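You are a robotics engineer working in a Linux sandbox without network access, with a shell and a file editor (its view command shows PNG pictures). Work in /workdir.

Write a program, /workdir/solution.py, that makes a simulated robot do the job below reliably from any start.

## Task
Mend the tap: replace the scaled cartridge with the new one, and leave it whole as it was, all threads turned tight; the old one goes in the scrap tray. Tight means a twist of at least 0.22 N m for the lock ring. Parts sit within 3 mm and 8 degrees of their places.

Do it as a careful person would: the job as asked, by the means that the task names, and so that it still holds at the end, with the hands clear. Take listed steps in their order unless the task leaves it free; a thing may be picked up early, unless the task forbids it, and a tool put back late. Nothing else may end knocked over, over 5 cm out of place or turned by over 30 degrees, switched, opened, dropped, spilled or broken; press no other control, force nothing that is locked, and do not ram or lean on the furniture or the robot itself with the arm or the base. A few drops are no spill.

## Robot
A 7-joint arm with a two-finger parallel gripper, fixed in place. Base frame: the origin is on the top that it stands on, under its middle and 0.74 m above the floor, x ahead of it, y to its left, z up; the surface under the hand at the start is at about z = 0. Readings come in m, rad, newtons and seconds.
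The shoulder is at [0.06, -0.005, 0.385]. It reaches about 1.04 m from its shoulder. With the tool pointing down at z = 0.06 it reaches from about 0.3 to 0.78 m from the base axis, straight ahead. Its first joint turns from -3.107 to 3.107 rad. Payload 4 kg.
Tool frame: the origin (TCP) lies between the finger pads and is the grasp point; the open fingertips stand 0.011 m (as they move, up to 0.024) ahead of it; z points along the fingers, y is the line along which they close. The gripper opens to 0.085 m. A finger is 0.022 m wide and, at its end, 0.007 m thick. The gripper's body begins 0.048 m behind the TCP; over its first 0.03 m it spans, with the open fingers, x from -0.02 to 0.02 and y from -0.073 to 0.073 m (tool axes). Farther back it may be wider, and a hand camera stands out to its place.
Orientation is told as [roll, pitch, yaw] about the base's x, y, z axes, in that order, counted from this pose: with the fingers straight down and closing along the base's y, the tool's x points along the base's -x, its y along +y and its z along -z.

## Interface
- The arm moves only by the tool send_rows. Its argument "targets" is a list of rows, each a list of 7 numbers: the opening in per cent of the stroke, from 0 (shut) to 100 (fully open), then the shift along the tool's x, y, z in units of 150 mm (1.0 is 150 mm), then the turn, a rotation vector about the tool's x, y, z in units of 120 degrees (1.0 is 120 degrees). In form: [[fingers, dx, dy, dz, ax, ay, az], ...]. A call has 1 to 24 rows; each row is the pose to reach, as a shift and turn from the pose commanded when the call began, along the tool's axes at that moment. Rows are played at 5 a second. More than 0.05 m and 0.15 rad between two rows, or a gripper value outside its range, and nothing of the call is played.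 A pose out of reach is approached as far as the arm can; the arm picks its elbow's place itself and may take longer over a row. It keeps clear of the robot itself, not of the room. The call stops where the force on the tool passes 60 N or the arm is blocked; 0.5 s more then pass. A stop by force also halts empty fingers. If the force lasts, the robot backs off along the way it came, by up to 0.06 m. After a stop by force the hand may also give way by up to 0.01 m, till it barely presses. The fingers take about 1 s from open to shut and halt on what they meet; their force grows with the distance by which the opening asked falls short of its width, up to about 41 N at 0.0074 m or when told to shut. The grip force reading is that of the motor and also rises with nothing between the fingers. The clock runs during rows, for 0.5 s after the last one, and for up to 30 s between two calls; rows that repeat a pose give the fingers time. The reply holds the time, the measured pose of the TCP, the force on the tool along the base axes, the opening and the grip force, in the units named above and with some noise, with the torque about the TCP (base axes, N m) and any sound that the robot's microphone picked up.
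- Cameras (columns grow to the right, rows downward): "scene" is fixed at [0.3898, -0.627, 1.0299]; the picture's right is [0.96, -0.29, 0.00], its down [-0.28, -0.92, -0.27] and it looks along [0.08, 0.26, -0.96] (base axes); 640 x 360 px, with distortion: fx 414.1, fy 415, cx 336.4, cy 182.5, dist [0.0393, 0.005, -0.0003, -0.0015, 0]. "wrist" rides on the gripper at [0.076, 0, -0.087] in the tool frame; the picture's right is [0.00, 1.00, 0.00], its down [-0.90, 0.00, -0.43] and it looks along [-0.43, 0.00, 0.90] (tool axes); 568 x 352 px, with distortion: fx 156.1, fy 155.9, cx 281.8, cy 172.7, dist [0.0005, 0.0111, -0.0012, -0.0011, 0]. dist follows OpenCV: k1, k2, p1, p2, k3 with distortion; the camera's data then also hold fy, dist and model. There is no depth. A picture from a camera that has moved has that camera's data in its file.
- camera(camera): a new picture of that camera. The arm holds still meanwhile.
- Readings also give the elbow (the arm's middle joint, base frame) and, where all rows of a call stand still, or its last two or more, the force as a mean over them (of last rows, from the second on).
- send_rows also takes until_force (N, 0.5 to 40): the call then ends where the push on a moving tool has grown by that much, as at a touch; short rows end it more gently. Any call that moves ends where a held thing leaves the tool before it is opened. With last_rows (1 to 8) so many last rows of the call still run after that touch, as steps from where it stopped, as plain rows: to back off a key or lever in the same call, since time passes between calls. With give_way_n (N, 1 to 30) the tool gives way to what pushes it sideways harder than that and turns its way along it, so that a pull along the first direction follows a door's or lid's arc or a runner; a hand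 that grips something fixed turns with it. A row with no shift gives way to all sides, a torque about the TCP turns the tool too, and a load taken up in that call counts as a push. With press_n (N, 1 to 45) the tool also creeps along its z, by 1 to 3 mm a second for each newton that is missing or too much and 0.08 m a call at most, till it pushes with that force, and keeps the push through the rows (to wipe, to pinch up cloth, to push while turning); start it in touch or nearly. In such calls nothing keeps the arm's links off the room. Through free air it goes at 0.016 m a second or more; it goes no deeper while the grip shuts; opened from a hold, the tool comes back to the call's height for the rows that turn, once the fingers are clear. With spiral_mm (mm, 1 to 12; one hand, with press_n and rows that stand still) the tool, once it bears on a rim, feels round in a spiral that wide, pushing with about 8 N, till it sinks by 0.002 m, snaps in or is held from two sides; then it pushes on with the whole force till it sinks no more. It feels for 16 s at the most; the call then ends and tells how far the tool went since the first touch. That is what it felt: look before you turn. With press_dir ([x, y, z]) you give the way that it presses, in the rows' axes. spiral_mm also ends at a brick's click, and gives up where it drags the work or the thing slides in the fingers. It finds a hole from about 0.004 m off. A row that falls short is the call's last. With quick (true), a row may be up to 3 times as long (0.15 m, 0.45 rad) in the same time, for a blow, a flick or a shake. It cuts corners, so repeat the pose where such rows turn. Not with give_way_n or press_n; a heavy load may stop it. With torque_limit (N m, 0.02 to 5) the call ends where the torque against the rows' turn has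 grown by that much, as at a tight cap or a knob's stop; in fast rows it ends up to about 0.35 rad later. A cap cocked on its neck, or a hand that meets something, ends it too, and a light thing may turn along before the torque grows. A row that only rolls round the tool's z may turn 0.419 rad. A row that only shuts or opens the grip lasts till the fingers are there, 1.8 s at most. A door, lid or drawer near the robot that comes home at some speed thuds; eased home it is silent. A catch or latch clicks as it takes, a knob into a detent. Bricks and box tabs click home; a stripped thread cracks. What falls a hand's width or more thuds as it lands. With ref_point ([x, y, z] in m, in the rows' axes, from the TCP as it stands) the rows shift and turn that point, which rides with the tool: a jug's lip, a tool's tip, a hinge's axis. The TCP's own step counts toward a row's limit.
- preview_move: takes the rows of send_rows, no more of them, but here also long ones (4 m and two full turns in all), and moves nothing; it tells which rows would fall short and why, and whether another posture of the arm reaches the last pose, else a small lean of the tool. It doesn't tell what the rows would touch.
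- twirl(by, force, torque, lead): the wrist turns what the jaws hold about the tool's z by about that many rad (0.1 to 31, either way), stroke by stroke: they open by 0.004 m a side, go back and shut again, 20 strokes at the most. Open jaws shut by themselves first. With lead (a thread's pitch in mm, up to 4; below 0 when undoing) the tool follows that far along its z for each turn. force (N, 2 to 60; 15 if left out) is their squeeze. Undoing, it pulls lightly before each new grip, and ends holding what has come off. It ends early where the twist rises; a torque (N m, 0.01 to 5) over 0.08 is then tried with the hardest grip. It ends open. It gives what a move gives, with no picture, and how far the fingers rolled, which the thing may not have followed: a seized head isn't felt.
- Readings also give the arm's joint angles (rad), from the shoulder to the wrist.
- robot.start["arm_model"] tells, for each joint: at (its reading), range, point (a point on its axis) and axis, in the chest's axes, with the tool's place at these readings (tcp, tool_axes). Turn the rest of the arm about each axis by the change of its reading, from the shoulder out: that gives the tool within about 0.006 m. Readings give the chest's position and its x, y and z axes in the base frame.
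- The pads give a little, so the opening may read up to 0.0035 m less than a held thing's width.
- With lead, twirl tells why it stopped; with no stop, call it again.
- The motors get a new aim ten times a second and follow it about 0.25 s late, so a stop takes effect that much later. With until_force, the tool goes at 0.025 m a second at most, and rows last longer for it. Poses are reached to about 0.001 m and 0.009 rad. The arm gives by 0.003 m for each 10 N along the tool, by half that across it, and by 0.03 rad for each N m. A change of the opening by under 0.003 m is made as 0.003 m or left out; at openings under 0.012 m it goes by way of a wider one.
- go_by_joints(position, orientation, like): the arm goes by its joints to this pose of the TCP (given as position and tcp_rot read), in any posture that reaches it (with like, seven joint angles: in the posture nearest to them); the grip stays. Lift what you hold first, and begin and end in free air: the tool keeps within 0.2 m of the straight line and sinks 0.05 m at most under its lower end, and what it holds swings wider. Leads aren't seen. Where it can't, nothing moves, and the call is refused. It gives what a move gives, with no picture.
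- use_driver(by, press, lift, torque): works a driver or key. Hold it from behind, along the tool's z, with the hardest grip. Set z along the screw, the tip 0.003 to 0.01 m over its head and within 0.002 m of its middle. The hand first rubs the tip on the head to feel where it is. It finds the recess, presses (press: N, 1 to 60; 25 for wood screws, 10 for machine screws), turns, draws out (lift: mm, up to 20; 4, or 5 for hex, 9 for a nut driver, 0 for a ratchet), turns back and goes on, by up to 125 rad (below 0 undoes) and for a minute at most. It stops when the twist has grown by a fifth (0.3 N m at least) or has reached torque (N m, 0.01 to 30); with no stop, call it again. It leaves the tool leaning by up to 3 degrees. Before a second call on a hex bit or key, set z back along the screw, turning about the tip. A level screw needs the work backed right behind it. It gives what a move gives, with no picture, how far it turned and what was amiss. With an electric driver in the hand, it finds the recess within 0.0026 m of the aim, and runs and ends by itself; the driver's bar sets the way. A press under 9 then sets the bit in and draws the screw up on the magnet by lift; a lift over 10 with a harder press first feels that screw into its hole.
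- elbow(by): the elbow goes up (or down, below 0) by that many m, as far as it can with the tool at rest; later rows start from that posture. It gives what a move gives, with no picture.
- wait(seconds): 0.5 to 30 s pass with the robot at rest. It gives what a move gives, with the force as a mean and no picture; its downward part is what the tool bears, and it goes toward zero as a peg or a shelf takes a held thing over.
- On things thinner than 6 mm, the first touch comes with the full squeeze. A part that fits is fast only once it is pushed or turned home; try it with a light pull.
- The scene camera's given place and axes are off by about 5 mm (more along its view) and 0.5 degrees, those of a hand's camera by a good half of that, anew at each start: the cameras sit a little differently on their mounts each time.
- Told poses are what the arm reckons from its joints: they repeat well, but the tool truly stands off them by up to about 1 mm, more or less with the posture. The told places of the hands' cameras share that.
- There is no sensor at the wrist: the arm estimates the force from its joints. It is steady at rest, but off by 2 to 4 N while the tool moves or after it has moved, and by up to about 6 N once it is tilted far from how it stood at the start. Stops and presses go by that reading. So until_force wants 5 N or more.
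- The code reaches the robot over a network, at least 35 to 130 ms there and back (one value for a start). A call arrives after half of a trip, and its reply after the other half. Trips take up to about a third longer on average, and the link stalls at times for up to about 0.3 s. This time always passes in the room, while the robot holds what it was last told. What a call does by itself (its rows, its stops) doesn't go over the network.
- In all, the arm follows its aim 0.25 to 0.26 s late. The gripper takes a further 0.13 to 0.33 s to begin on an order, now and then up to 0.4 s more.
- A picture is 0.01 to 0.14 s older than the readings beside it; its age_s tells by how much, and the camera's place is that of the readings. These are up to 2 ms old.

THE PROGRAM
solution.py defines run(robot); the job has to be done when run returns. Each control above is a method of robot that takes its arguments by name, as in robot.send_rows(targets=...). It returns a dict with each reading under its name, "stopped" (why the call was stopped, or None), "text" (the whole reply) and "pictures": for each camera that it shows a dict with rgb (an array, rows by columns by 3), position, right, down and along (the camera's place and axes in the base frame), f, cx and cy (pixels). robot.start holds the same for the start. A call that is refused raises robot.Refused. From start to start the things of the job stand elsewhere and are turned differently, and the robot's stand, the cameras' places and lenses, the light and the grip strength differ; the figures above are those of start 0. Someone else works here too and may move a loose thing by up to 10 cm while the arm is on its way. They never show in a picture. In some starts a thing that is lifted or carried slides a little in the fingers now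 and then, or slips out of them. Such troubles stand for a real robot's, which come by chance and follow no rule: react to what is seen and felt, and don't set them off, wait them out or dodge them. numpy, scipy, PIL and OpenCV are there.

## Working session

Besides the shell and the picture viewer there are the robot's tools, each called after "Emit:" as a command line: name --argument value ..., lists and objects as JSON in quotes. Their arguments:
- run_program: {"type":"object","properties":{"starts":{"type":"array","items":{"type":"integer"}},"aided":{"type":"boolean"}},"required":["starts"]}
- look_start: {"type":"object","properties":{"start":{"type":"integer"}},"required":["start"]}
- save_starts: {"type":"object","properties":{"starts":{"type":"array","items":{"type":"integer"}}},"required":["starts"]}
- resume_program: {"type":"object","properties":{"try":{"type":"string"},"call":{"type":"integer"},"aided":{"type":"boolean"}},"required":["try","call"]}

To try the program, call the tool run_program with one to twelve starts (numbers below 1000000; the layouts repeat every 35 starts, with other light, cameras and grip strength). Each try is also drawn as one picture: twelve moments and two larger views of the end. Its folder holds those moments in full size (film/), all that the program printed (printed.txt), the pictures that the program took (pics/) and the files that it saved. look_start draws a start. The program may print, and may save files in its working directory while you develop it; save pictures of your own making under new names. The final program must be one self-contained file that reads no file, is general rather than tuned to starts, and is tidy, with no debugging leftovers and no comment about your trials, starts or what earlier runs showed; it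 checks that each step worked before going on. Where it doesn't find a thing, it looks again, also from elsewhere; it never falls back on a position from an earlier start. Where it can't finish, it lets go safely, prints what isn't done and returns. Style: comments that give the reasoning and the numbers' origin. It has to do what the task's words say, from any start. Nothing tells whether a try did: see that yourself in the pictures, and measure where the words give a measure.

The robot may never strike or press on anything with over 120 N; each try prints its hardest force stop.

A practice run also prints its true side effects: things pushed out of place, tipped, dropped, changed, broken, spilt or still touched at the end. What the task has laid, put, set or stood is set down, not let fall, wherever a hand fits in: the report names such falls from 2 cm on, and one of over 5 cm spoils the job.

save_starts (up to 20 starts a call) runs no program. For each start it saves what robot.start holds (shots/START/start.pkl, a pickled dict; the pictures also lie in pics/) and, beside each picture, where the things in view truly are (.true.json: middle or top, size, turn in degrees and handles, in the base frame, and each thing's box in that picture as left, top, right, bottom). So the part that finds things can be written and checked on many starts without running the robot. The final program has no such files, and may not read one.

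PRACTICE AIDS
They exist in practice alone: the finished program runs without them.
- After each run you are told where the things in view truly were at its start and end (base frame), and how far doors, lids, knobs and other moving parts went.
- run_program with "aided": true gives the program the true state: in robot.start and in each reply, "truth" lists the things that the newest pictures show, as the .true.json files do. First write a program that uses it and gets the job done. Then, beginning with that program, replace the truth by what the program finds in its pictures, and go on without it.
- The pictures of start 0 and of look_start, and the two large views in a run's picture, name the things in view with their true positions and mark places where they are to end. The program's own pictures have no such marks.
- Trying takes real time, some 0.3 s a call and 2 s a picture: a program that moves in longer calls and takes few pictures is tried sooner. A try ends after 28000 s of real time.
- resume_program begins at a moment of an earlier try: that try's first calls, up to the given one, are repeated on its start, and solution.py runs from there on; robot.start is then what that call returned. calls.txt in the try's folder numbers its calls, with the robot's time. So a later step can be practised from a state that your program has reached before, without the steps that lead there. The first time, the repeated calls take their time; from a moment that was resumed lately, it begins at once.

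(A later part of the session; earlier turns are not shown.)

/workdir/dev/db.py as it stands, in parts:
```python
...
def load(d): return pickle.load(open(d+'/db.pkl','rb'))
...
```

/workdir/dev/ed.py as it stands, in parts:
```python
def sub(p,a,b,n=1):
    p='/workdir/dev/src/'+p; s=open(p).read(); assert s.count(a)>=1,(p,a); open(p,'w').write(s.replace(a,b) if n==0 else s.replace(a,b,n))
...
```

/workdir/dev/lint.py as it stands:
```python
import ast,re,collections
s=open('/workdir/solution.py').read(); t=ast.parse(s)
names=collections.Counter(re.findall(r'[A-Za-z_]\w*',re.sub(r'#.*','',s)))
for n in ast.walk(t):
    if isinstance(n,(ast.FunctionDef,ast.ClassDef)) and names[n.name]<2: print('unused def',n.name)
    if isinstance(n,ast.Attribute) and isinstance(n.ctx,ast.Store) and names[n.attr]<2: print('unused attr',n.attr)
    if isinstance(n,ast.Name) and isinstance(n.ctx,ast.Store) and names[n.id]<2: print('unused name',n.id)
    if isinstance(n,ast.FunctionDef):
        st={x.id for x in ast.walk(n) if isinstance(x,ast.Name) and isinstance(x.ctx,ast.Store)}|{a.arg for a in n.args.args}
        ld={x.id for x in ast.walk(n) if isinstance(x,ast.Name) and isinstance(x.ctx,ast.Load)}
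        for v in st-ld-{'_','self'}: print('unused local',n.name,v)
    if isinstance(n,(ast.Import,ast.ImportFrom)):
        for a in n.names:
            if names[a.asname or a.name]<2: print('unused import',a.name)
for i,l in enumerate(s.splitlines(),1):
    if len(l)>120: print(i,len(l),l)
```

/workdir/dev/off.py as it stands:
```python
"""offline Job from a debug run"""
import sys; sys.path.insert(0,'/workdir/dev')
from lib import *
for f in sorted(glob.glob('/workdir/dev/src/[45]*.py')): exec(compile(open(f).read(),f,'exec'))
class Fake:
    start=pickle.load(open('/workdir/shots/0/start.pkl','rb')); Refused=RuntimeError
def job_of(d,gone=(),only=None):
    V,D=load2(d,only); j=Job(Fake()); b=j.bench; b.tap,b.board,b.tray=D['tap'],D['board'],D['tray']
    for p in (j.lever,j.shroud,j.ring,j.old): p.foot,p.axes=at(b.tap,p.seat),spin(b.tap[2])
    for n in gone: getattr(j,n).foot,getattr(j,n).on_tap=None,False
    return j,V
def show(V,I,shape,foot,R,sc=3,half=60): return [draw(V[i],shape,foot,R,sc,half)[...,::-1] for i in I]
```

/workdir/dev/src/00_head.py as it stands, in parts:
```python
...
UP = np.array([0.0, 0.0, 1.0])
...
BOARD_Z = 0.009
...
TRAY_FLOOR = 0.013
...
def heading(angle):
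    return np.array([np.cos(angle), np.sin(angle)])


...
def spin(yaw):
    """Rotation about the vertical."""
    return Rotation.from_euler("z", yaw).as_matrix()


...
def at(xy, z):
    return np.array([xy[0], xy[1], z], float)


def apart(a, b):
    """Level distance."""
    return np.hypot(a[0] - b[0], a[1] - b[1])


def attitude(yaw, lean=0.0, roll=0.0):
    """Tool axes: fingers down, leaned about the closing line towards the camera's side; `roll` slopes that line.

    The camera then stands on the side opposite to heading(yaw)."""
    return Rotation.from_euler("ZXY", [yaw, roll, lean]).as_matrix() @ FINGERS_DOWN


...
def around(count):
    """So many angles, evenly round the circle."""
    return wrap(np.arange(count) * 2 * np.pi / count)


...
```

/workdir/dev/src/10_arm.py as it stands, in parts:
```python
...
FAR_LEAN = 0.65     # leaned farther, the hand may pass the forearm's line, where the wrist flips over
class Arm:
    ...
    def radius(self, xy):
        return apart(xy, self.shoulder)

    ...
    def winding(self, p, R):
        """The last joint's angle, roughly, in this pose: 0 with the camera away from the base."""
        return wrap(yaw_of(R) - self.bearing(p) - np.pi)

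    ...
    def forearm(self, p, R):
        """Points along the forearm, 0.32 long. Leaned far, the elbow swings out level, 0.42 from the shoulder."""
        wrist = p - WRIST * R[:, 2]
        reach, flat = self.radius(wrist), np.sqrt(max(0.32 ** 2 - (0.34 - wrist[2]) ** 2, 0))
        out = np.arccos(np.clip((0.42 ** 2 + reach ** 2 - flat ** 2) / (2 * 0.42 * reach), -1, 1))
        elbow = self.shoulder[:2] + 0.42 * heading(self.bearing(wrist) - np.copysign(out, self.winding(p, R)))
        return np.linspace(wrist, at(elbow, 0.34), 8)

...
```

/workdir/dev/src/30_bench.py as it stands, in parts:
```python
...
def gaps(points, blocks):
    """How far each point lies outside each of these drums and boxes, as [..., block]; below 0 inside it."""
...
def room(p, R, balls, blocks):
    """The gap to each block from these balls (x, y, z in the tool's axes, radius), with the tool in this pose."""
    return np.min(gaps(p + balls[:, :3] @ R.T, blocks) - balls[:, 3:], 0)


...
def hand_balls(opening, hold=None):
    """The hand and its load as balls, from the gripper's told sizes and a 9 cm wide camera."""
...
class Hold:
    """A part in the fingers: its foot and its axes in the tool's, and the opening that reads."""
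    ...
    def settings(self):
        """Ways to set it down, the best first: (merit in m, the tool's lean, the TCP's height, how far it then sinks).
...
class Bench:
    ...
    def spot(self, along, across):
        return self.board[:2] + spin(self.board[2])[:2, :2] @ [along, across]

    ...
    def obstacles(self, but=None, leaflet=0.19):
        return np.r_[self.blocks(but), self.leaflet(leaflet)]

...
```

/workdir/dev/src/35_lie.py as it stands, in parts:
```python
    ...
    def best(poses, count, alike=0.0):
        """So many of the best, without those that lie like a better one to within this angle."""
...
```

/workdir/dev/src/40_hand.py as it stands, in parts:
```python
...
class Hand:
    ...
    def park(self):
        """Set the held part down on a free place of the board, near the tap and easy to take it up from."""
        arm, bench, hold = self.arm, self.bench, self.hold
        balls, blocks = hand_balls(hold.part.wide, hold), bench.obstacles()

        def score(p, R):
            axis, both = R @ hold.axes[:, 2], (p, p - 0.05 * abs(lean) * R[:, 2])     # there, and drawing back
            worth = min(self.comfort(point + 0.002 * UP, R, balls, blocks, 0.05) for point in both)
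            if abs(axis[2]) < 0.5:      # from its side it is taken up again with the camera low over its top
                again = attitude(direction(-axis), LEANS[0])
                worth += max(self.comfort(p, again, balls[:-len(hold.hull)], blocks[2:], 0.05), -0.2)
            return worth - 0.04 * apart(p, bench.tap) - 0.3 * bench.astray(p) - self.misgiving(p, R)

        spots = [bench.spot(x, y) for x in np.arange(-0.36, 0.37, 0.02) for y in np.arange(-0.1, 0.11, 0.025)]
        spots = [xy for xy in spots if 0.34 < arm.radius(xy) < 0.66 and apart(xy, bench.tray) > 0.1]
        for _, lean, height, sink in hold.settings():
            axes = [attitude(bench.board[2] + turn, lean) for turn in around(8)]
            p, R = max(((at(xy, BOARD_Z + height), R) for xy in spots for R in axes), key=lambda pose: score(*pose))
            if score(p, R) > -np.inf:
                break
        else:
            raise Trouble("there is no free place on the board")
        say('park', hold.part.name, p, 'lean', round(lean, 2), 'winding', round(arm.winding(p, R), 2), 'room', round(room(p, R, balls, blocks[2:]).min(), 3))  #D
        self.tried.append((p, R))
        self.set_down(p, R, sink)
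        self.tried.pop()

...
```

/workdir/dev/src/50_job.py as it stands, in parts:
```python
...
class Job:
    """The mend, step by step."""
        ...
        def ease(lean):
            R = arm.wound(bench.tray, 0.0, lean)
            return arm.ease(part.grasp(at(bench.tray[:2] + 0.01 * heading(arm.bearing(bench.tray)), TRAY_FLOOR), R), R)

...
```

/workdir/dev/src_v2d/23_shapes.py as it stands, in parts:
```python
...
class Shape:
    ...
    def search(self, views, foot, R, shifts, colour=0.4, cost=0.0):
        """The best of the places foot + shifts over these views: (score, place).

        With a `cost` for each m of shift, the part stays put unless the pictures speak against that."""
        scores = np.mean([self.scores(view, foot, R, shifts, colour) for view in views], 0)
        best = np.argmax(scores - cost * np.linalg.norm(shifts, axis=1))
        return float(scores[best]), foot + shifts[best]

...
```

```bash
cd /workdir && cat > dev/falls2.py <<'EOF'
import glob,re,ast,pickle,sys,numpy as np
names={'lever':'tap lever','shroud':'dome shroud','lock ring':'lock ring','new cartridge':'cartridge','scaled cartridge':'scaled cartridge'}
for f in sorted(sum([glob.glob(f'runs/{n}_*/log.txt') for n in sys.argv[1:]],[])):
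    L=open(f).read().splitlines();d=pickle.load(open(f.replace('log.txt','db2.pkl'),'rb'));tap,b=d['tap'],d['board']
    ac=np.array([-np.sin(b[2]),np.cos(b[2])]);ac*=-np.sign(b[:2]@ac);al=np.array([np.cos(tap[2]),np.sin(tap[2])])
    C=lambda p:'%3.0f %3.0f %2.0f'%((p[:2]-tap[:2])@al*100,(p[:2]-b[:2])@ac*100,p[2]*100)
    out=[]
    for i,l in enumerate(L):
        m=re.search(r'INJECT (.*?) ([\d.]+) (\[.*?\])',l)
        if not m: continue
        p=np.array(ast.literal_eval(m.group(3)));r='?'
        for l2 in L[i+1:]:
            if 'INJECT' in l2: break
            m2=re.search(r'truth '+names[m.group(1)]+r' (\[.*?\]) \S+ (\d+)',l2)
            if m2: r=C(np.array(ast.literal_eval(m2.group(1))))+' t'+m2.group(2);break
        out.append(f'{m.group(1)[:3]} {C(p)} > {r}')
    print(f[14:17],C(np.r_[tap[:2],0]).split()[1],'|',' | '.join(out))
EOF
python3 dev/falls2.py 048; grep -h carry runs/048_start353/log.txt | cut -d' ' -f3- | tr -d ',' | cut -c1-200;  grep -c PRINT runs/048_*/log.txt; grep -h PRINT runs/048_*/log.txt | grep -v slipped | cut -d' ' -f4- | sort | uniq -c
```

```text
350 1 | lev -13   6 11 > -10  11  2 t180 | new  18  -2 17 >  16  -5  3 t90 | new -14  -9 19 >  -7 -16 -72 t90
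351 -1 | shr  -8  -4 19 > -105 -11 -73 t180
353 1 | shr -13  -4 11 > -11  -3  7 t0
355 -2 | lev -11  -7 15 >  -8  -6  7 t0 | new  14  -9 16 >  15 -11  4 t0 | new  13  -6 16 >  13  -7  4 t0 | shr  -9  -8 15 > -13 -16  2 t162 | shr -30 -10  6 > -30 -10  2 t180
356 1 | lev -24  -3 11 > -23  -3  2 t0 | shr -19  -5 11 > -17  -4  6 t21 | loc   6  -2 21 >   7  -2  6 t0 | shr -17  -5 11 > -16  -0  4 t113 | shr -38  -5 10 > -37  -5  2 t180
357 -3 | lev  16   3 11 >  10   4  2 t0 | shr   8  -2 19 >  27   1  2 t180 | shr  22   1 29 >  23   2  2 t180 | lev  17  -0 11 >  16   2  2 t0 | lev  12  -2 11 >  13  -1  2 t0
358 2 | shr  -7   5 21 > -29  14  2 t180 | shr -41 -10  6 > -47 -10  2 t180 | sca   3  -6 15 >   0 -11  3 t90 | sca -20  -9 11 > -49 -44 -72 t84
360 0 | lev  14  -4 13 >   8  -8  2 t180 | loc  -3   3 23 >  -4   3  6 t180 | sca  21   2 15 >  19   2  4 t0 | loc -25  -3 11 > -26  -5  2 t0 | shr  20   2 11 >  20   3  2 t0
361 -2 | new   6  -0 21 >   6  -0  9 t0 | shr  -8  -7 17 > -10  -7  7 t0
362 1 | lev  -9  -4 15 >  -8  -2  7 t0 | lev  -5  -4 14 >  -7 -14  2 t180 | lev -27   1 11 > -25  -1  2 t180 | shr  -4  -2 23 >  -6  -3  7 t0 | shr -24  -2 12 > -23  -2  2 t0
carry lever [[0 1 23] [-3 -2 23] [-6 -4 21] [-7 -5 17] [-8 -6 13] [-11 -6 11] [-14 -6 11] [-18 -5 11] [-22 -3 11] [-26 0 11]]
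carry shroud [[0 1 23] [-3 0 23] [-6 -2 23] [-8 -2 19] [-10 -3 15] [-11 -3 11] [-15 -4 11] [-18 -4 11] [-22 -4 11] [-25 -4 11] [-28 -4 11] [-32 -3 11] [-35 -2 11]]
carry shroud [[-11 -3 15] [-13 -3 12] [-17 -2 12] [-21 -1 12] [-25 -1 12] [-28 -2 12] [-31 -3 12] [-35 -5 12]]
carry lock ring [[0 1 23] [-2 -1 23] [-4 -2 21] [-6 -4 17] [-8 -5 13] [-11 -6 11] [-13 -7 11] [-16 -8 11] [-19 -9 11] [-22 -10 11]]
carry scaled cartridge [[0 2 25] [3 0 25] [7 -2 23] [8 -2 18] [10 -3 15] [14 -3 15] [17 -3 15] [21 -3 15] [24 -1 15] [28 0 15] [31 2 15]]
carry new cartridge [[17 3 16] [15 0 16] [12 -3 16] [10 -4 16] [7 -3 16] [6 -3 21] [5 -3 26] [2 0 26]]
carry lock ring [[-22 -10 11] [-20 -8 11] [-17 -7 11] [-15 -5 11] [-12 -4 11] [-11 -3 15] [-8 -2 17] [-6 -1 21] [-4 0 23] [-1 1 23]]
carry shroud [[-35 -5 11] [-31 -6 11] [-27 -6 11] [-24 -6 11] [-20 -6 11] [-17 -5 11] [-13 -5 11] [-11 -4 13] [-8 -3 17] [-6 -2 21] [-3 -1 23] [0 1 23]]
carry lever [[-25 0 11] [-22 -3 11] [-18 -5 11] [-14 -6 11] [-11 -6 11] [-8 -6 13] [-7 -5 17] [-6 -4 21] [-3 -2 23] [0 1 23]]
runs/048_start350/log.txt:15
runs/048_start351/log.txt:14
runs/048_start353/log.txt:2
runs/048_start355/log.txt:12
runs/048_start356/log.txt:6
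runs/048_start357/log.txt:6
runs/048_start358/log.txt:16
runs/048_start360/log.txt:9
runs/048_start361/log.txt:4
runs/048_start362/log.txt:7
      1 Not done: put the new cartridge in; screw the lock ring tight; snap the shroud on; snap the lever on.
      1 Not done: put the scaled cartridge in the tray; put the new cartridge in; screw the lock ring tight; snap the shroud on; snap the lever on.
      1 Not done: take the shroud off; take the lock ring off; put the scaled cartridge in the tray; put the new cartridge in; screw the lock ring tight; snap the shroud on; snap the lever on.
      7 The tap is mended, and the scaled cartridge stands in the tray.
     11 put the new cartridge in: the new cartridge is nowhere to be seen
     10 put the scaled cartridge in the tray: the scaled cartridge is nowhere to be seen
      1 snap the lever on: the lever jams on the tap
      1 snap the shroud on: the fingers missed the shroud
      1 snap the shroud on: the shroud will not stand
      1 take the lock ring off: the arm was stopped on its way
      1 take the lock ring off: the hand cannot get at the lock ring
     12 take the shroud off: the shroud is nowhere to be seen
```

```bash
cd /workdir && for k in "lever jams" "was stopped on its way" "cannot get at the lock" ; do f=$(grep -l "$k" runs/048_*/log.txt); echo "== $k $f"; grep -v "truth" $f | grep -B9 -A1 "$k" | grep -v "  off " | tr -d ',' | cut -c1-170; done; W=110 python3 dev/sum3.py runs/048_start355 | grep -v carry | awk '/shroud/' | head -48
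```

```text
== lever jams runs/048_start355/log.txt
3623 #334 lower lever 1.0 1.7 -0.11 True 14.8 [-3.0 2.9 1.0] []
3631 #334 lower lever -1.0 1.7 0.11 True 14.8 [-1.5 0.2 0.7] []
3634 #334 lower lever -2.0 -0.0 -0.11 True 14.8 [-2.1 2.0 0.1] []
3638 #334 lower lever -1.0 -1.7 0.11 True 15.2 [-2.5 1.4 -0.4] []
3646 #334 lower lever 1.0 -1.7 -0.11 True 15.1 [-2.1 1.1 -0.4] []
3646 #334 PRINT snap the lever on: the lever jams on the tap
3648 #334 park lever [-0.0912 -0.3139  0.0485] lean 0.0 winding 0.45 room 0.049
== was stopped on its way runs/048_start360/log.txt
1138 #103 grip lock ring 0.0466 29.4
1141 #103    away [0. 0. 1.] True [0.23 1.2  0.02 0.01]
1141 #103 park lock ring [-0.2535 -0.3371  0.0402] lean 0.9 winding -2.42 room 0.032
1141 #103 carry lock ring [[29 10 11] [26 10 11] [22 10 11] [19 10 11] [15 10 11] [11 10 11] [8 10 13] [4 10 15] [0 9 15] [-3 8 15] [-7 7 13] [-10 6 13] [-13 4 17] [-16 3
1155 #103 leaned [-1.8  1.6  1.   0.9 -0.5  1.7 -2.3] [-0.0291 -0.4111 0.386]
1158 #103 stand lock ring True 0.3
1166 #103   !short [-0.2533 -0.3709 0.2724]
1166 #103   !short [-0.2531 -0.3713 0.2782]
1166 #103 go failed [-0.1991 -0.2386  0.1116] [-0.2531 -0.3713  0.2782] [-1.854 1.189 0.684 0.714 -0.035 2.042 -2.353]
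1166 #103 PRINT take the lock ring off: the arm was stopped on its way
1168 #103   !short [-0.2533 -0.3712 0.2848]
== cannot get at the lock runs/048_start360/log.txt
577 #47 held_back 0.003 3.0
580 #47 off lock ring ['pop' 'pop']
580 #47 park lock ring [-0.1216 -0.2942  0.0336] lean 0.0 winding -1.83 room 0.047
580 #47 carry lock ring [[0 0 23] [-1 2 23] [-3 3 23] [-4 4 21] [-5 5 17] [-6 5 15] [-8 6 13] [-9 6 13] [-11 7 11] [-12 7 11] [-14 7 11] [-15 6 11] [-17 6 11] [-19 5 11] 
580 #47 INJECT lock ring 0.08 [0.0212 -0.4417 0.2315] 0.0
585 #47 PRINT take the lock ring off: the lock ring slipped out of the fingers
600 #51 inspect lock ring [ 0.0271 -0.481   0.1755] 0.036 score 0.46 middle [ 0.0266 -0.4815  0.1633] tilt 9
638 #57 likely [(0.92 [0.013 -0.42 0.068]) (0.79 [-0.247 -0.286 0.023]) (0.74 [-0.196 -0.299 0.023]) (0.61 [-0.251 -0.235 0.023])]
656 #61 inspect lock ring [ 0.0134 -0.4197  0.0757] 0.024 score 0.66 middle [ 0.0137 -0.4275  0.0649] tilt 11
656 #61 PRINT take the lock ring off: the hand cannot get at the lock ring
678 #65 inspect lock ring [ 0.0271 -0.481   0.1755] 0.036 score 0.47 middle [ 0.0276 -0.4815  0.1621] tilt 9
1017 #102 INJECT shroud 0.281 [-0.008, -0.469, 0.149] 0.0
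1037 #106 insp shroud s0.39 t179 | true [-0.101, -0.491, 0.02] t162 e237
1087 #116 insp shroud s0.64 t164 | true [-0.101, -0.491, 0.02] t162 e2
1087 #116 pick_up shroud w0.056 l-0.13 r-0.11 wi2.27 room 0.033 0.008
1114 #116 park shroud [-0.172 -0.339 0.039] l-0.4 wi-0.96 room 0.046
1123 #116 INJECT shroud 0.23 [-0.172, -0.340, 0.057] 0.0
1142 #120 insp shroud s0.38 t162 | true [-0.172, -0.334, 0.022] t180 e346
1195 #130 insp shroud s0.66 t178 | true [-0.172, -0.334, 0.022] t180 e2
1195 #130 pick_up shroud w0.056 l-0.39 r0.0 wi0.22 room 0.034 0.008
1218 #130 park shroud [-0.172 -0.339 0.040] l-0.39 wi2.18 room 0.042
1249 #134 insp shroud s0.66 t178 | true [-0.176, -0.34, 0.022] t180 e1
1249 #134 pick_up shroud w0.056 l-0.39 r0.0 wi0.99 room 0.025 0.008
1272 #134 park shroud [-0.172 -0.339 0.040] l-0.39 wi2.18 room 0.042
1304 #138 insp shroud s0.63 t178 | true [-0.179, -0.34, 0.022] t180 e2
1304 #138 pick_up shroud w0.056 l-0.39 r0.0 wi1.78 room 0.040 0.008
1336 #138 park shroud [-0.172 -0.339 0.039] l-0.39 wi-1.75 room 0.037
1367 #142 insp shroud s0.63 t178 | true [-0.17, -0.343, 0.022] t180 e2
1367 #142 pick_up shroud w0.056 l-0.39 r0.0 wi-1.76 room 0.038 0.008
1393 #142 park shroud [-0.154 -0.321 0.040] l-0.39 wi2.17 room 0.039
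1428 #146 insp shroud s0.66 t179 | true [-0.159, -0.322, 0.022] t180 e1
1428 #146 pick_up shroud w0.056 l-0.39 r0.0 wi0.98 room 0.017 0.008
1455 #146 <the shroud slipped>
1472 #150 insp shroud s0.39 t174 | true [-0.158, -0.324, 0.022] t180 e339
1530 #160 insp shroud s0.64 t177 | true [-0.158, -0.324, 0.022] t180 e2
1530 #160 pick_up shroud w0.056 l-0.39 r0.0 wi1.76 room 0.031 0.008
1561 #160 park shroud [-0.154 -0.321 0.040] l-0.39 wi-0.98 room 0.028
1595 #164 insp shroud s0.63 t179 | true [-0.15, -0.321, 0.022] t180 e2
1595 #164 pick_up shroud w0.056 l-0.39 r0.0 wi-0.98 room 0.051 0.008
1622 #164 park shroud [-0.144 -0.367 0.039] l-0.4 wi-1.06 room 0.029
1648 #168 insp shroud s0.63 t179 | true [-0.141, -0.367, 0.022] t180 e2
1648 #168 pick_up shroud w0.056 l-0.39 r0.0 wi0.11 room 0.028 0.008
1676 #168 park shroud [-0.144 -0.367 0.039] l-0.39 wi-1.06 room 0.03
1703 #172 insp shroud s0.66 t178 | true [-0.141, -0.367, 0.022] t180 e2
1703 #172 pick_up shroud w0.056 l-0.39 r0.0 wi-1.05 room 0.034 0.008
1728 #172 park shroud [-0.154 -0.321 0.039] l-0.4 wi-1.76 room 0.027
1759 #176 insp shroud s0.63 t178 | true [-0.153, -0.324, 0.022] t180 e2
1759 #176 pick_up shroud w0.056 l-0.39 r0.0 wi-1.77 room 0.027 0.008
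1783 #176 park shroud [0.172 -0.644 0.045] l-0.4 wi-1.74 room 0.016
1813 #180 insp shroud s0.72 t179 | true [0.175, -0.646, 0.022] t180 e1
1813 #180 pick_up shroud w0.056 l-0.39 r0.0 wi-1.74 room 0.010 0.008
1841 #180 park shroud [-0.137 -0.303 0.039] l-0.39 wi2.15 room 0.025
1874 #184 insp shroud s0.66 t178 | true [-0.143, -0.304, 0.022] t180 e1
1874 #184 pick_up shroud w0.056 l-0.39 r0.0 wi0.19 room 0.008 0.008
1901 #184 <the fingers missed the shroud>
1916 #188 insp shroud s0.39 t174 | true [-0.081, -0.238, 0.022] t180 e344
1974 #198 insp shroud s0.62 t178 | true [-0.081, -0.238, 0.022] t180 e2
1974 #198 pick_up shroud w0.056 l-0.39 r0.0 wi0.15 room 0.018 0.008
1998 #198 park shroud [-0.137 -0.303 0.039] l-0.39 wi2.15 room 0.026
```

```bash
cd /workdir && grep -v "truth\|  off \|carry" runs/048_start355/log.txt | awk '$1>3520 && $1<3600 || $1>3646' | tr -d ',' | cut -c1-150 | head -42; cat > dev/feas.py <<'EOF'
exec(open('/workdir/dev/off.py').read())
d=pickle.load(open('/workdir/runs/048_start355/db2.pkl','rb'));j=Job(Fake());b=j.bench;b.tap,b.board,b.tray=d['tap'],d['board'],d['tray']
for p in (j.new,j.ring): p.foot,p.axes,p.on_tap=at(b.tap,p.seat),spin(b.tap[2]),True
j.old.foot,j.old.on_tap=at(b.tray,TRAY_FLOOR),False
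import re
m=[l for l in open('/workdir/runs/048_start355/log.txt') if 'truth tap lever' in l and int(l.split()[0])<1200][-1];print(m)
x=[float(v) for v in re.findall(r'-?\d+\.\d+',m)];y=np.radians(x[3]);j.lever.foot,j.lever.axes,j.lever.on_tap=at(np.array(x[:2])+.032*heading(y),BOARD_Z),spin(y),False
part=j.shroud;part.on_tap=False;R=attitude(0,-.39);hold=Hold(part,np.array([0,0,.0128])+(R.T@UP)*.0135,R.T@np.diag([1,-1,-1.]),.055);print(np.round(hold.settings(),2))
arm,h=j.arm,j.hand;balls,blocks=hand_balls(part.wide,hold),b.obstacles()
spots=[b.spot(x,y) for x in np.arange(-.36,.37,.02) for y in np.arange(-.1,.11,.025)];spots=[xy for xy in spots if .34<arm.radius(xy)<.66 and apart(xy,b.tray)>.1]
for _,lean,height,sink in hold.settings()[:2]:
  for n in (8,24):
    c=np.zeros(4,int);best=[]
    for xy in spots:
        for t in around(n):
            p,R=at(xy,BOARD_Z+height+.002),attitude(b.board[2]+t,lean)
            if arm.ease(p,R)==-np.inf: c[0]+=1;continue
            r=min(room(q,R,balls,blocks).min() for q in (p,p-.05*lean*R[:,2]))
            if r<=0: c[1]+=1;continue
            g=gaps(arm.forearm(p,R),blocks).min(0)
            if g.min()<.05: c[2]+=1;best.append((round(g.min(),3),int(g.argmin())-len(g),round(arm.winding(p,R),1)));continue
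            c[3]+=1
    print(lean,n,c,sorted(best)[::-1][:6])
EOF
OMP_NUM_THREADS=1 python3 dev/feas.py
```

```text
3528 #330   !heard: snap
3528 #330 press shroud -1.2 [-3.3 0.9 -1.5] ['snap']
3529 #330 STEP snap the lever on
3538 #331 spot lever [-0.0699 -0.329   0.009 ] 0.77 0.93
3538 #331 pointer 1.0 -143.4826345748578
3538 #331 fetch lever twist -180.0 lean 0.0 winding -0.5573018186304912
3544 #332 again lever 0.69 [0. 0. 0.]
3544 #332    joint [-0.0375 -0.0092 -0.4239] [-0.07   -0.329   0.0086] 1.0
3550 #333 again lever 0.74 [0. 0. 0.]
3550 #333    joint [-0.0315  0.0016 -0.0904] [-0.07   -0.329   0.0085] 1.0
3552 #333 grip lever 0.0464 41.7
3560 #334 regard lever 1.0 0.28 foot [ -0.1112  -0.0125 -13.7492] turn [ 0.0113 -0.2334 -2.7855]
3560 #334 plinth [-0.2728 -0.3184 -0.2699]
3575 #334 lower lever 0 0 0 True 15.0 [-3.3 0.7 -1.8] []
3577 #334 lower lever 1.0 0.0 0.05 True 15.1 [-1.8 0.0 -1.5] []
3585 #334 lower lever 0.5 0.9 -0.05 True 15.0 [-0.9 -1.0 -1.7] []
3593 #334 lower lever -0.5 0.9 0.05 True 15.0 [-2.1 0.2 -0.2] []
3599 #334 lower lever -1.0 -0.0 -0.05 True 14.9 [-2.0 0.1 0.0] []
3648 #334 park lever [-0.0912 -0.3139  0.0485] lean 0.0 winding 0.45 room 0.049
3658 #334 stand lever True 0.5
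3674 #338 inspect lever [ 0.1033 -0.5025  0.1856] 0.056100000000000004 score 0.4 middle [ 0.1005 -0.4856  0.1796] tilt 92
3715 #344 likely [(0.89 [0.124 -0.671 0.023]) (0.89 [-0.093 -0.316 0.023]) (0.57 [0.015 -0.44 0.068]) (0.55 [0.049 -0.53 0.068])]
3739 #348 inspect lever [-0.0933 -0.316   0.031 ] 0.056100000000000004 score 0.79 middle [-0.0905 -0.2889  0.0239] tilt 1
3739 #348 STEP snap the lever on
3758 #349 spot lever [-0.0918 -0.3213  0.009 ] 0.81 0.98
3758 #349 pointer 1.0 -92.15754937089032
3758 #349 fetch lever twist -180.0 lean 0.0 winding 0.4036693471728512
3763 #350 again lever 0.72 [0. 0. 0.]
3763 #350    joint [-0.0482  0.0109 -0.1694] [-0.0918 -0.3213  0.0088] 1.0
3770 #351 again lever 0.73 [0. 0. 0.]
3770 #351    joint [-0.0104 -0.0367 -0.1363] [-0.0918 -0.3213  0.0087] 1.0
3772 #351 grip lever 0.0467 41.4
3781 #352 regard lever 1.0 0.74 foot [-0.7347 -0.0067 -0.6919] turn [0.0203 3.0012 0.9507]
3781 #352 plinth [-0.483  -0.2203 -1.5643]
3801 #352 lower lever 0 0 0 True -0.7 [-1.6 1.3 1.8] []
3804 #352 examine lever
3809 #354 plinth [-0.4522 -0.6519 -0.9571]
3809 #354 measure 0.39 0.49 0.83 [-0.0596 -0.4151] 0.1737
3818 #354   !heard: snap
3818 #354 press lever -0.6 [-2.4 6.5 26.3] ['snap']
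3819 #354 PRINT The tap is mended and the scaled cartridge stands in the tray.
3823 #354 END cpu 665
990 #98       truth tap lever [-0.045, -0.31, 0.024] -146.0 0

[[ 0.13  1.15  0.03  0.  ]
 [-0.01 -0.39  0.03  0.  ]
 [-0.01 -0.52  0.03  0.  ]
 [-0.2   1.2   0.03  0.01]
 [-0.23  0.9   0.04  0.02]
 [-0.25  0.6   0.04  0.01]
 [-0.29  0.    0.03  0.01]]
1.151592653589793 8 [742 633   5   4] [(np.float64(0.03), -2, np.float64(-1.7)), (np.float64(0.029), -2, np.float64(-1.8)), (np.float64(0.028), -2, np.float64(-1.8)), (np.float64(0.013), -1, np.float64(-1.0)), (np.float64(0.003), -1, np.float64(-1.0))]
1.151592653589793 24 [2212 1907    7   26] [(np.float64(0.041), -2, np.float64(-2.0)), (np.float64(0.03), -2, np.float64(-1.7)), (np.float64(0.029), -2, np.float64(-1.8)), (np.float64(0.028), -2, np.float64(-1.8)), (np.float64(0.013), -1, np.float64(-1.0)), (np.float64(0.003), -1, np.float64(-1.0))]
-0.39000000000000057 8 [ 337 1047    0    0] []
-0.39000000000000057 24 [1029 3123    0    0] []
```

```bash
cd /workdir && python3 - <<'EOF'
exec(open('dev/ed.py').read())
sub('40_hand.py','''            axes = [attitude(bench.board[2] + turn, lean) for turn in around(8)]
''','''            # Leaned far, the hand is long and fits only few ways round.
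            axes = [attitude(bench.board[2] + turn, lean) for turn in around(24 if lean > FAR_LEAN else 8)]
''')
EOF
python3 dev/build.py final && python3 dev/lint.py; cp -r dev/src dev/src_v3a
```

```text
2033 lines
unused def run
```

Emit:
run_program --starts '[413,414,415,416,417,418,419,420,421,422,423,424]'

```text
start 413: the program ran to its end; ended at 757 s after 503 calls; force stops 0; side effects: none; picture: runs/049_start413/film.png
truly, at the start (base frame, m): mixer tap middle [0.522, 0.364, 0.083], turned 162.0 degrees; cartridge middle [0.281, 0.483, 0.043], turned 23.0 degrees; dome shroud middle [0.494, 0.374, 0.158], turned 162.0 degrees; tap lever middle [0.524, 0.364, 0.188], turned 162.0 degrees; scrap tray top [0.19, 0.345, 0.013], turned 179.0 degrees; mixer tap leaflet middle [0.49, 0.037, 0.133], turned -177.0 degrees; mixer tap kit board middle [0.51, 0.361, 0.005], turned 179.0 degrees
truly, at the end (base frame, m): mixer tap middle [0.522, 0.364, 0.083], turned 162.0 degrees; dome shroud middle [0.494, 0.374, 0.158], turned 162.0 degrees; tap lever middle [0.524, 0.364, 0.188], turned 162.0 degrees; scaled cartridge middle [0.185, 0.343, 0.047], turned -165.0 degrees; scrap tray top [0.19, 0.345, 0.013], turned 179.0 degrees; mixer tap kit board middle [0.51, 0.361, 0.005], turned 179.0 degrees; mixer tap leaflet middle [0.49, 0.037, 0.133], turned -177.0 degrees; scrap tray middle [0.19, 0.345, 0.023], turned 179.0 degrees
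The tap is mended, and the scaled cartridge stands in the tray.

start 414: the program ran to its end; ended at 738 s after 459 calls; force stops 0; side effects: none; picture: runs/049_start414/film.png
truly, at the start (base frame, m): mixer tap middle [0.321, 0.366, 0.083], turned 81.0 degrees; cartridge middle [0.312, 0.608, 0.043], turned -34.0 degrees; dome shroud middle [0.326, 0.396, 0.158], turned 81.0 degrees; tap lever middle [0.32, 0.364, 0.188], turned 81.0 degrees; scrap tray top [0.29, 0.726, 0.013], turned 90.0 degrees; mixer tap kit board middle [0.311, 0.406, 0.005], turned 90.0 degrees
truly, at the end (base frame, m): mixer tap middle [0.321, 0.367, 0.083], turned 81.0 degrees; dome shroud middle [0.326, 0.396, 0.158], turned 81.0 degrees; tap lever middle [0.32, 0.364, 0.188], turned 81.0 degrees; scaled cartridge middle [0.287, 0.722, 0.047], turned 105.0 degrees; scrap tray top [0.291, 0.726, 0.013], turned 90.0 degrees; mixer tap kit board middle [0.311, 0.406, 0.005], turned 90.0 degrees; mixer tap leaflet middle [0.009, 0.59, 0.133], turned 86.0 degrees
The tap is mended, and the scaled cartridge stands in the tray.

start 415: the program ran to its end; ended at 968 s after 629 calls; force stops 0; side effects: none; picture: runs/049_start415/film.png
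truly, at the start (base frame, m): mixer tap middle [-0.001, -0.514, 0.083], turned -39.0 degrees; cartridge middle [0.069, -0.729, 0.043], turned 102.0 degrees; dome shroud middle [0.022, -0.533, 0.158], turned -39.0 degrees; tap lever middle [-0.003, -0.513, 0.188], turned -39.0 degrees; scrap tray top [0.175, -0.67, 0.013], turned -63.0 degrees; mixer tap kit board middle [-0.016, -0.523, 0.005], turned -45.0 degrees
truly, at the end (base frame, m): mixer tap middle [-0.001, -0.515, 0.083], turned -39.0 degrees; dome shroud middle [0.022, -0.534, 0.158], turned -39.0 degrees; tap lever middle [-0.003, -0.513, 0.188], turned -39.0 degrees; scaled cartridge middle [0.174, -0.67, 0.047], turned -16.0 degrees; scrap tray top [0.175, -0.67, 0.013], turned -63.0 degrees; mixer tap kit board middle [-0.016, -0.523, 0.005], turned -45.0 degrees; scrap tray middle [0.175, -0.67, 0.023], turned -63.0 degrees; mixer tap leaflet middle [0.28, -0.368, 0.133], turned -46.0 degrees
snap the lever on: the lever slipped out of the fingers
The tap is mended, and the scaled cartridge stands in the tray.

start 416: the program ran to its end; ended at 913 s after 542 calls; force stops 0; side effects: none; picture: runs/049_start416/film.png
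truly, at the start (base frame, m): mixer tap middle [0.181, -0.303, 0.083], turned 18.0 degrees; cartridge middle [0.489, -0.301, 0.043], turned 103.0 degrees; dome shroud middle [0.21, -0.294, 0.158], turned 18.0 degrees; tap lever middle [0.179, -0.303, 0.188], turned 18.0 degrees; scrap tray top [0.598, -0.285, 0.013], turned 0.0 degrees; mixer tap leaflet middle [0.412, 0.0, 0.133], turned -3.0 degrees
truly, at the end (base frame, m): mixer tap middle [0.181, -0.303, 0.083], turned 18.0 degrees; dome shroud middle [0.209, -0.294, 0.158], turned 104.0 degrees; tap lever middle [0.179, -0.303, 0.188], turned 17.0 degrees; scaled cartridge middle [0.598, -0.285, 0.047], turned 60.0 degrees; scrap tray top [0.598, -0.285, 0.013], turned 0.0 degrees; mixer tap kit board middle [0.278, -0.305, 0.005], turned 0.0 degrees; mixer tap leaflet middle [0.412, 0.0, 0.133], turned -3.0 degrees
The tap is mended, and the scaled cartridge stands in the tray.

start 417: the program ran to its end; ended at 768 s after 503 calls; force stops 0; side effects: none; picture: runs/049_start417/film.png
truly, at the start (base frame, m): mixer tap middle [0.163, -0.541, 0.083], turned -73.0 degrees; cartridge middle [0.318, -0.669, 0.043], turned -78.0 degrees; dome shroud middle [0.172, -0.569, 0.158], turned -73.0 degrees; tap lever middle [0.163, -0.539, 0.188], turned -73.0 degrees; scrap tray top [0.393, -0.745, 0.013], turned -45.0 degrees; mixer tap leaflet middle [0.446, -0.346, 0.133], turned -52.0 degrees; mixer tap kit board middle [0.152, -0.534, 0.005], turned -45.0 degrees
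truly, at the end (base frame, m): mixer tap middle [0.163, -0.541, 0.083], turned -73.0 degrees; dome shroud middle [0.172, -0.57, 0.158], turned -73.0 degrees; tap lever middle [0.163, -0.539, 0.188], turned -73.0 degrees; scaled cartridge middle [0.396, -0.743, 0.047], turned -60.0 degrees; scrap tray top [0.393, -0.745, 0.013], turned -45.0 degrees; mixer tap kit board middle [0.152, -0.534, 0.005], turned -45.0 degrees; scrap tray middle [0.393, -0.745, 0.023], turned -45.0 degrees; mixer tap leaflet middle [0.446, -0.346, 0.133], turned -52.0 degrees
The tap is mended, and the scaled cartridge stands in the tray.

start 418: the program ran to its end; ended at 948 s after 578 calls; force stops 0; side effects: none; picture: runs/049_start418/film.png
truly, at the start (base frame, m): mixer tap middle [0.299, -0.382, 0.083], turned -14.0 degrees; cartridge middle [0.481, -0.368, 0.043], turned -100.0 degrees; dome shroud middle [0.328, -0.389, 0.158], turned -14.0 degrees; tap lever middle [0.297, -0.381, 0.188], turned -14.0 degrees; scrap tray top [0.658, -0.464, 0.013], turned 69.0 degrees; mixer tap leaflet middle [0.445, -0.025, 0.133], turned -13.0 degrees
truly, at the end (base frame, m): mixer tap middle [0.299, -0.382, 0.083], turned -14.0 degrees; dome shroud middle [0.328, -0.389, 0.158], turned -14.0 degrees; tap lever middle [0.297, -0.381, 0.188], turned -14.0 degrees; scaled cartridge middle [0.65, -0.461, 0.047], turned -15.0 degrees; scrap tray top [0.658, -0.464, 0.013], turned 69.0 degrees; mixer tap kit board middle [0.39, -0.375, 0.005], turned -2.0 degrees; mixer tap leaflet middle [0.445, -0.025, 0.133], turned -13.0 degrees
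snap the lever on: the lever slipped out of the fingers
snap the lever on: the lever slipped out of the fingers
The tap is mended, and the scaled cartridge stands in the tray.

start 419: the program ran to its end; ended at 857 s after 557 calls; force stops 0; side effects: none; picture: runs/049_start419/film.png
truly, at the start (base frame, m): mixer tap middle [0.083, -0.445, 0.083], turned -44.0 degrees; cartridge middle [0.015, -0.61, 0.043], turned -104.0 degrees; dome shroud middle [0.104, -0.466, 0.158], turned -44.0 degrees; tap lever middle [0.081, -0.443, 0.188], turned -44.0 degrees; scrap tray top [0.081, -0.705, 0.013], turned 38.0 degrees; mixer tap leaflet middle [0.259, -0.263, 0.133], turned -44.0 degrees; mixer tap kit board middle [0.036, -0.47, 0.005], turned -45.0 degrees; scrap tray middle [0.081, -0.705, 0.023], turned 38.0 degrees
truly, at the end (base frame, m): mixer tap middle [0.083, -0.445, 0.083], turned -44.0 degrees; dome shroud middle [0.104, -0.466, 0.158], turned -44.0 degrees; tap lever middle [0.081, -0.443, 0.188], turned -45.0 degrees; scaled cartridge middle [0.074, -0.706, 0.047], turned -60.0 degrees; scrap tray top [0.081, -0.705, 0.013], turned 38.0 degrees; mixer tap kit board middle [0.036, -0.471, 0.005], turned -45.0 degrees; mixer tap leaflet middle [0.259, -0.263, 0.133], turned -44.0 degrees; scrap tray middle [0.081, -0.705, 0.023], turned 38.0 degrees
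The tap is mended, and the scaled cartridge stands in the tray.

start 420: the program ran to its end; ended at 718 s after 467 calls; force stops 0; side effects: none; picture: runs/049_start420/film.png
truly, at the start (base frame, m): mixer tap middle [0.324, -0.374, 0.083], turned 15.0 degrees; cartridge middle [0.612, -0.478, 0.043], turned 104.0 degrees; dome shroud middle [0.353, -0.366, 0.158], turned 15.0 degrees; tap lever middle [0.322, -0.374, 0.188], turned 15.0 degrees; scrap tray top [0.652, -0.35, 0.013], turned 172.0 degrees
truly, at the end (base frame, m): mixer tap middle [0.324, -0.373, 0.083], turned 15.0 degrees; dome shroud middle [0.353, -0.365, 0.158], turned 14.0 degrees; tap lever middle [0.322, -0.373, 0.188], turned 14.0 degrees; scaled cartridge middle [0.647, -0.348, 0.047], turned 30.0 degrees; scrap tray top [0.652, -0.35, 0.013], turned 172.0 degrees; mixer tap kit board middle [0.417, -0.372, 0.005], turned 2.0 degrees; scrap tray middle [0.652, -0.35, 0.023], turned 172.0 degrees
The tap is mended, and the scaled cartridge stands in the tray.

start 421: the program ran to its end; ended at 845 s after 543 calls; force stops 0; side effects: none; picture: runs/049_start421/film.png
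truly, at the start (base frame, m): mixer tap middle [0.048, -0.509, 0.083], turned -57.0 degrees; cartridge middle [0.116, -0.725, 0.043], turned 143.0 degrees; dome shroud middle [0.064, -0.534, 0.158], turned -57.0 degrees; tap lever middle [0.047, -0.507, 0.188], turned -57.0 degrees; scrap tray top [0.204, -0.664, 0.013], turned -40.0 degrees
truly, at the end (base frame, m): mixer tap middle [0.048, -0.509, 0.083], turned -57.0 degrees; dome shroud middle [0.064, -0.535, 0.158], turned -58.0 degrees; tap lever middle [0.047, -0.507, 0.188], turned -58.0 degrees; scaled cartridge middle [0.205, -0.662, 0.047], turned -45.0 degrees; scrap tray top [0.204, -0.664, 0.013], turned -40.0 degrees; mixer tap kit board middle [0.035, -0.492, 0.005], turned -46.0 degrees; scrap tray middle [0.204, -0.664, 0.023], turned -40.0 degrees; mixer tap leaflet middle [0.341, -0.307, 0.133], turned -59.0 degrees
snap the lever on: the lever slipped out of the fingers
The tap is mended, and the scaled cartridge stands in the tray.

start 422: the program ran to its end; ended at 760 s after 470 calls; force stops 0; side effects: none; picture: runs/049_start422/film.png
truly, at the start (base frame, m): mixer tap middle [0.098, -0.534, 0.083], turned -42.0 degrees; cartridge middle [0.058, -0.691, 0.043], turned -172.0 degrees; dome shroud middle [0.12, -0.554, 0.158], turned -42.0 degrees; tap lever middle [0.097, -0.532, 0.188], turned -42.0 degrees; scrap tray top [0.225, -0.801, 0.013], turned 13.0 degrees; mixer tap leaflet middle [0.361, -0.324, 0.133], turned -36.0 degrees; mixer tap kit board middle [0.101, -0.565, 0.005], turned -46.0 degrees
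truly, at the end (base frame, m): mixer tap middle [0.098, -0.534, 0.083], turned -42.0 degrees; dome shroud middle [0.12, -0.554, 0.158], turned -43.0 degrees; tap lever middle [0.097, -0.532, 0.188], turned -42.0 degrees; scaled cartridge middle [0.22, -0.8, 0.047], turned -45.0 degrees; mixer tap kit board middle [0.101, -0.565, 0.005], turned -46.0 degrees; mixer tap leaflet middle [0.361, -0.324, 0.133], turned -36.0 degrees; scrap tray middle [0.225, -0.801, 0.023], turned 13.0 degrees
The tap is mended, and the scaled cartridge stands in the tray.

start 423: the program ran to its end; ended at 882 s after 554 calls; force stops 0; side effects: none; picture: runs/049_start423/film.png
truly, at the start (base frame, m): mixer tap middle [-0.009, -0.493, 0.083], turned -53.0 degrees; cartridge middle [0.146, -0.63, 0.043], turned 35.0 degrees; dome shroud middle [0.009, -0.518, 0.158], turned -53.0 degrees; tap lever middle [-0.01, -0.492, 0.188], turned -53.0 degrees; scrap tray top [0.242, -0.736, 0.013], turned -44.0 degrees; mixer tap leaflet middle [0.177, -0.3, 0.133], turned -42.0 degrees; mixer tap kit board middle [-0.001, -0.527, 0.005], turned -44.0 degrees
truly, at the end (base frame, m): mixer tap middle [-0.009, -0.494, 0.083], turned -53.0 degrees; dome shroud middle [0.009, -0.518, 0.158], turned -53.0 degrees; tap lever middle [-0.011, -0.492, 0.188], turned -53.0 degrees; scaled cartridge middle [0.242, -0.736, 0.047], turned -45.0 degrees; scrap tray top [0.242, -0.736, 0.013], turned -44.0 degrees; mixer tap kit board middle [-0.001, -0.527, 0.005], turned -44.0 degrees; mixer tap leaflet middle [0.177, -0.3, 0.133], turned -42.0 degrees; scrap tray middle [0.242, -0.736, 0.023], turned -44.0 degrees
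find the tray and the new cartridge: the new cartridge is nowhere to be seen
The tap is mended, and the scaled cartridge stands in the tray.

start 424: the program ran to its end; ended at 826 s after 554 calls; force stops 0; side effects: none; picture: runs/049_start424/film.png
truly, at the start (base frame, m): mixer tap middle [0.073, -0.457, 0.083], turned -35.0 degrees; cartridge middle [0.126, -0.713, 0.043], turned -2.0 degrees; dome shroud middle [0.098, -0.474, 0.158], turned -35.0 degrees; tap lever middle [0.071, -0.456, 0.188], turned -35.0 degrees; scrap tray top [0.337, -0.707, 0.013], turned -46.0 degrees; mixer tap leaflet middle [0.342, -0.306, 0.133], turned -45.0 degrees; mixer tap kit board middle [0.099, -0.492, 0.005], turned -46.0 degrees
truly, at the end (base frame, m): mixer tap middle [0.073, -0.457, 0.083], turned -35.0 degrees; dome shroud middle [0.098, -0.474, 0.158], turned -35.0 degrees; tap lever middle [0.071, -0.456, 0.188], turned -33.0 degrees; scaled cartridge middle [0.338, -0.708, 0.047], turned -15.0 degrees; scrap tray top [0.337, -0.707, 0.013], turned -46.0 degrees; mixer tap kit board middle [0.099, -0.492, 0.005], turned -46.0 degrees; mixer tap leaflet middle [0.342, -0.306, 0.133], turned -45.0 degrees
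take the lock ring off: the lock ring slipped out of the fingers
The tap is mended, and the scaled cartridge stands in the tray.
```

```bash
cd /workdir && cp solution.py dev/solution_v3_final.py && ls runs/049_start423/pics | head -50 | tr '\n' ' '; ls runs/049_start423/film | tr '\n' ' '; python3 - <<'EOF'
import cv2,glob,numpy as np
ims=[]
for n in range(413,425):
    im=cv2.imread(f'runs/049_start{n}/film.png');c=im[600:,:640]
    c=cv2.resize(c,(426,266));cv2.putText(c,str(n),(5,20),0,.6,(0,255,255),2);ims.append(c)
cv2.imwrite('pics/z.png',np.vstack([np.hstack(ims[i:i+3]) for i in range(0,12,3)]))
fs=sorted(glob.glob('runs/049_start423/pics/*wrist.png'))[7:31]
ims=[cv2.putText(cv2.resize(cv2.imread(f),(284,176)),f.split('/')[-1][:3],(5,20),0,.6,(0,255,255),2) for f in fs]
cv2.imwrite('pics/z2.png',np.vstack([np.hstack(ims[i:i+4]) for i in range(0,24,4)]))
EOF
```

```text
000_scene.json 000_scene.png 000_wrist.json 000_wrist.png 004_wrist.json 004_wrist.png 007_wrist.json 007_wrist.png 011_wrist.json 011_wrist.png 016_wrist.json 016_wrist.png 021_wrist.json 021_wrist.png 025_wrist.json 025_wrist.png 029_wrist.json 029_wrist.png 034_wrist.json 034_wrist.png 038_wrist.json 038_wrist.png 042_wrist.json 042_wrist.png 045_wrist.json 045_wrist.png 049_wrist.json 049_wrist.png 052_wrist.json 052_wrist.png 057_wrist.json 057_wrist.png 061_wrist.json 061_wrist.png 064_wrist.json 064_wrist.png 068_wrist.json 068_wrist.png 074_wrist.json 074_wrist.png 080_wrist.json 080_wrist.png 085_wrist.json 085_wrist.png 088_wrist.json 088_wrist.png 094_wrist.json 094_wrist.png 099_wrist.json 099_wrist.png 00_0s.png 01_26s.png 02_62s.png 03_94s.png 04_156s.png 05_197s.png 06_283s.png 07_352s.png 08_492s.png 09_611s.png 10_797s.png 11_882s.png 
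```

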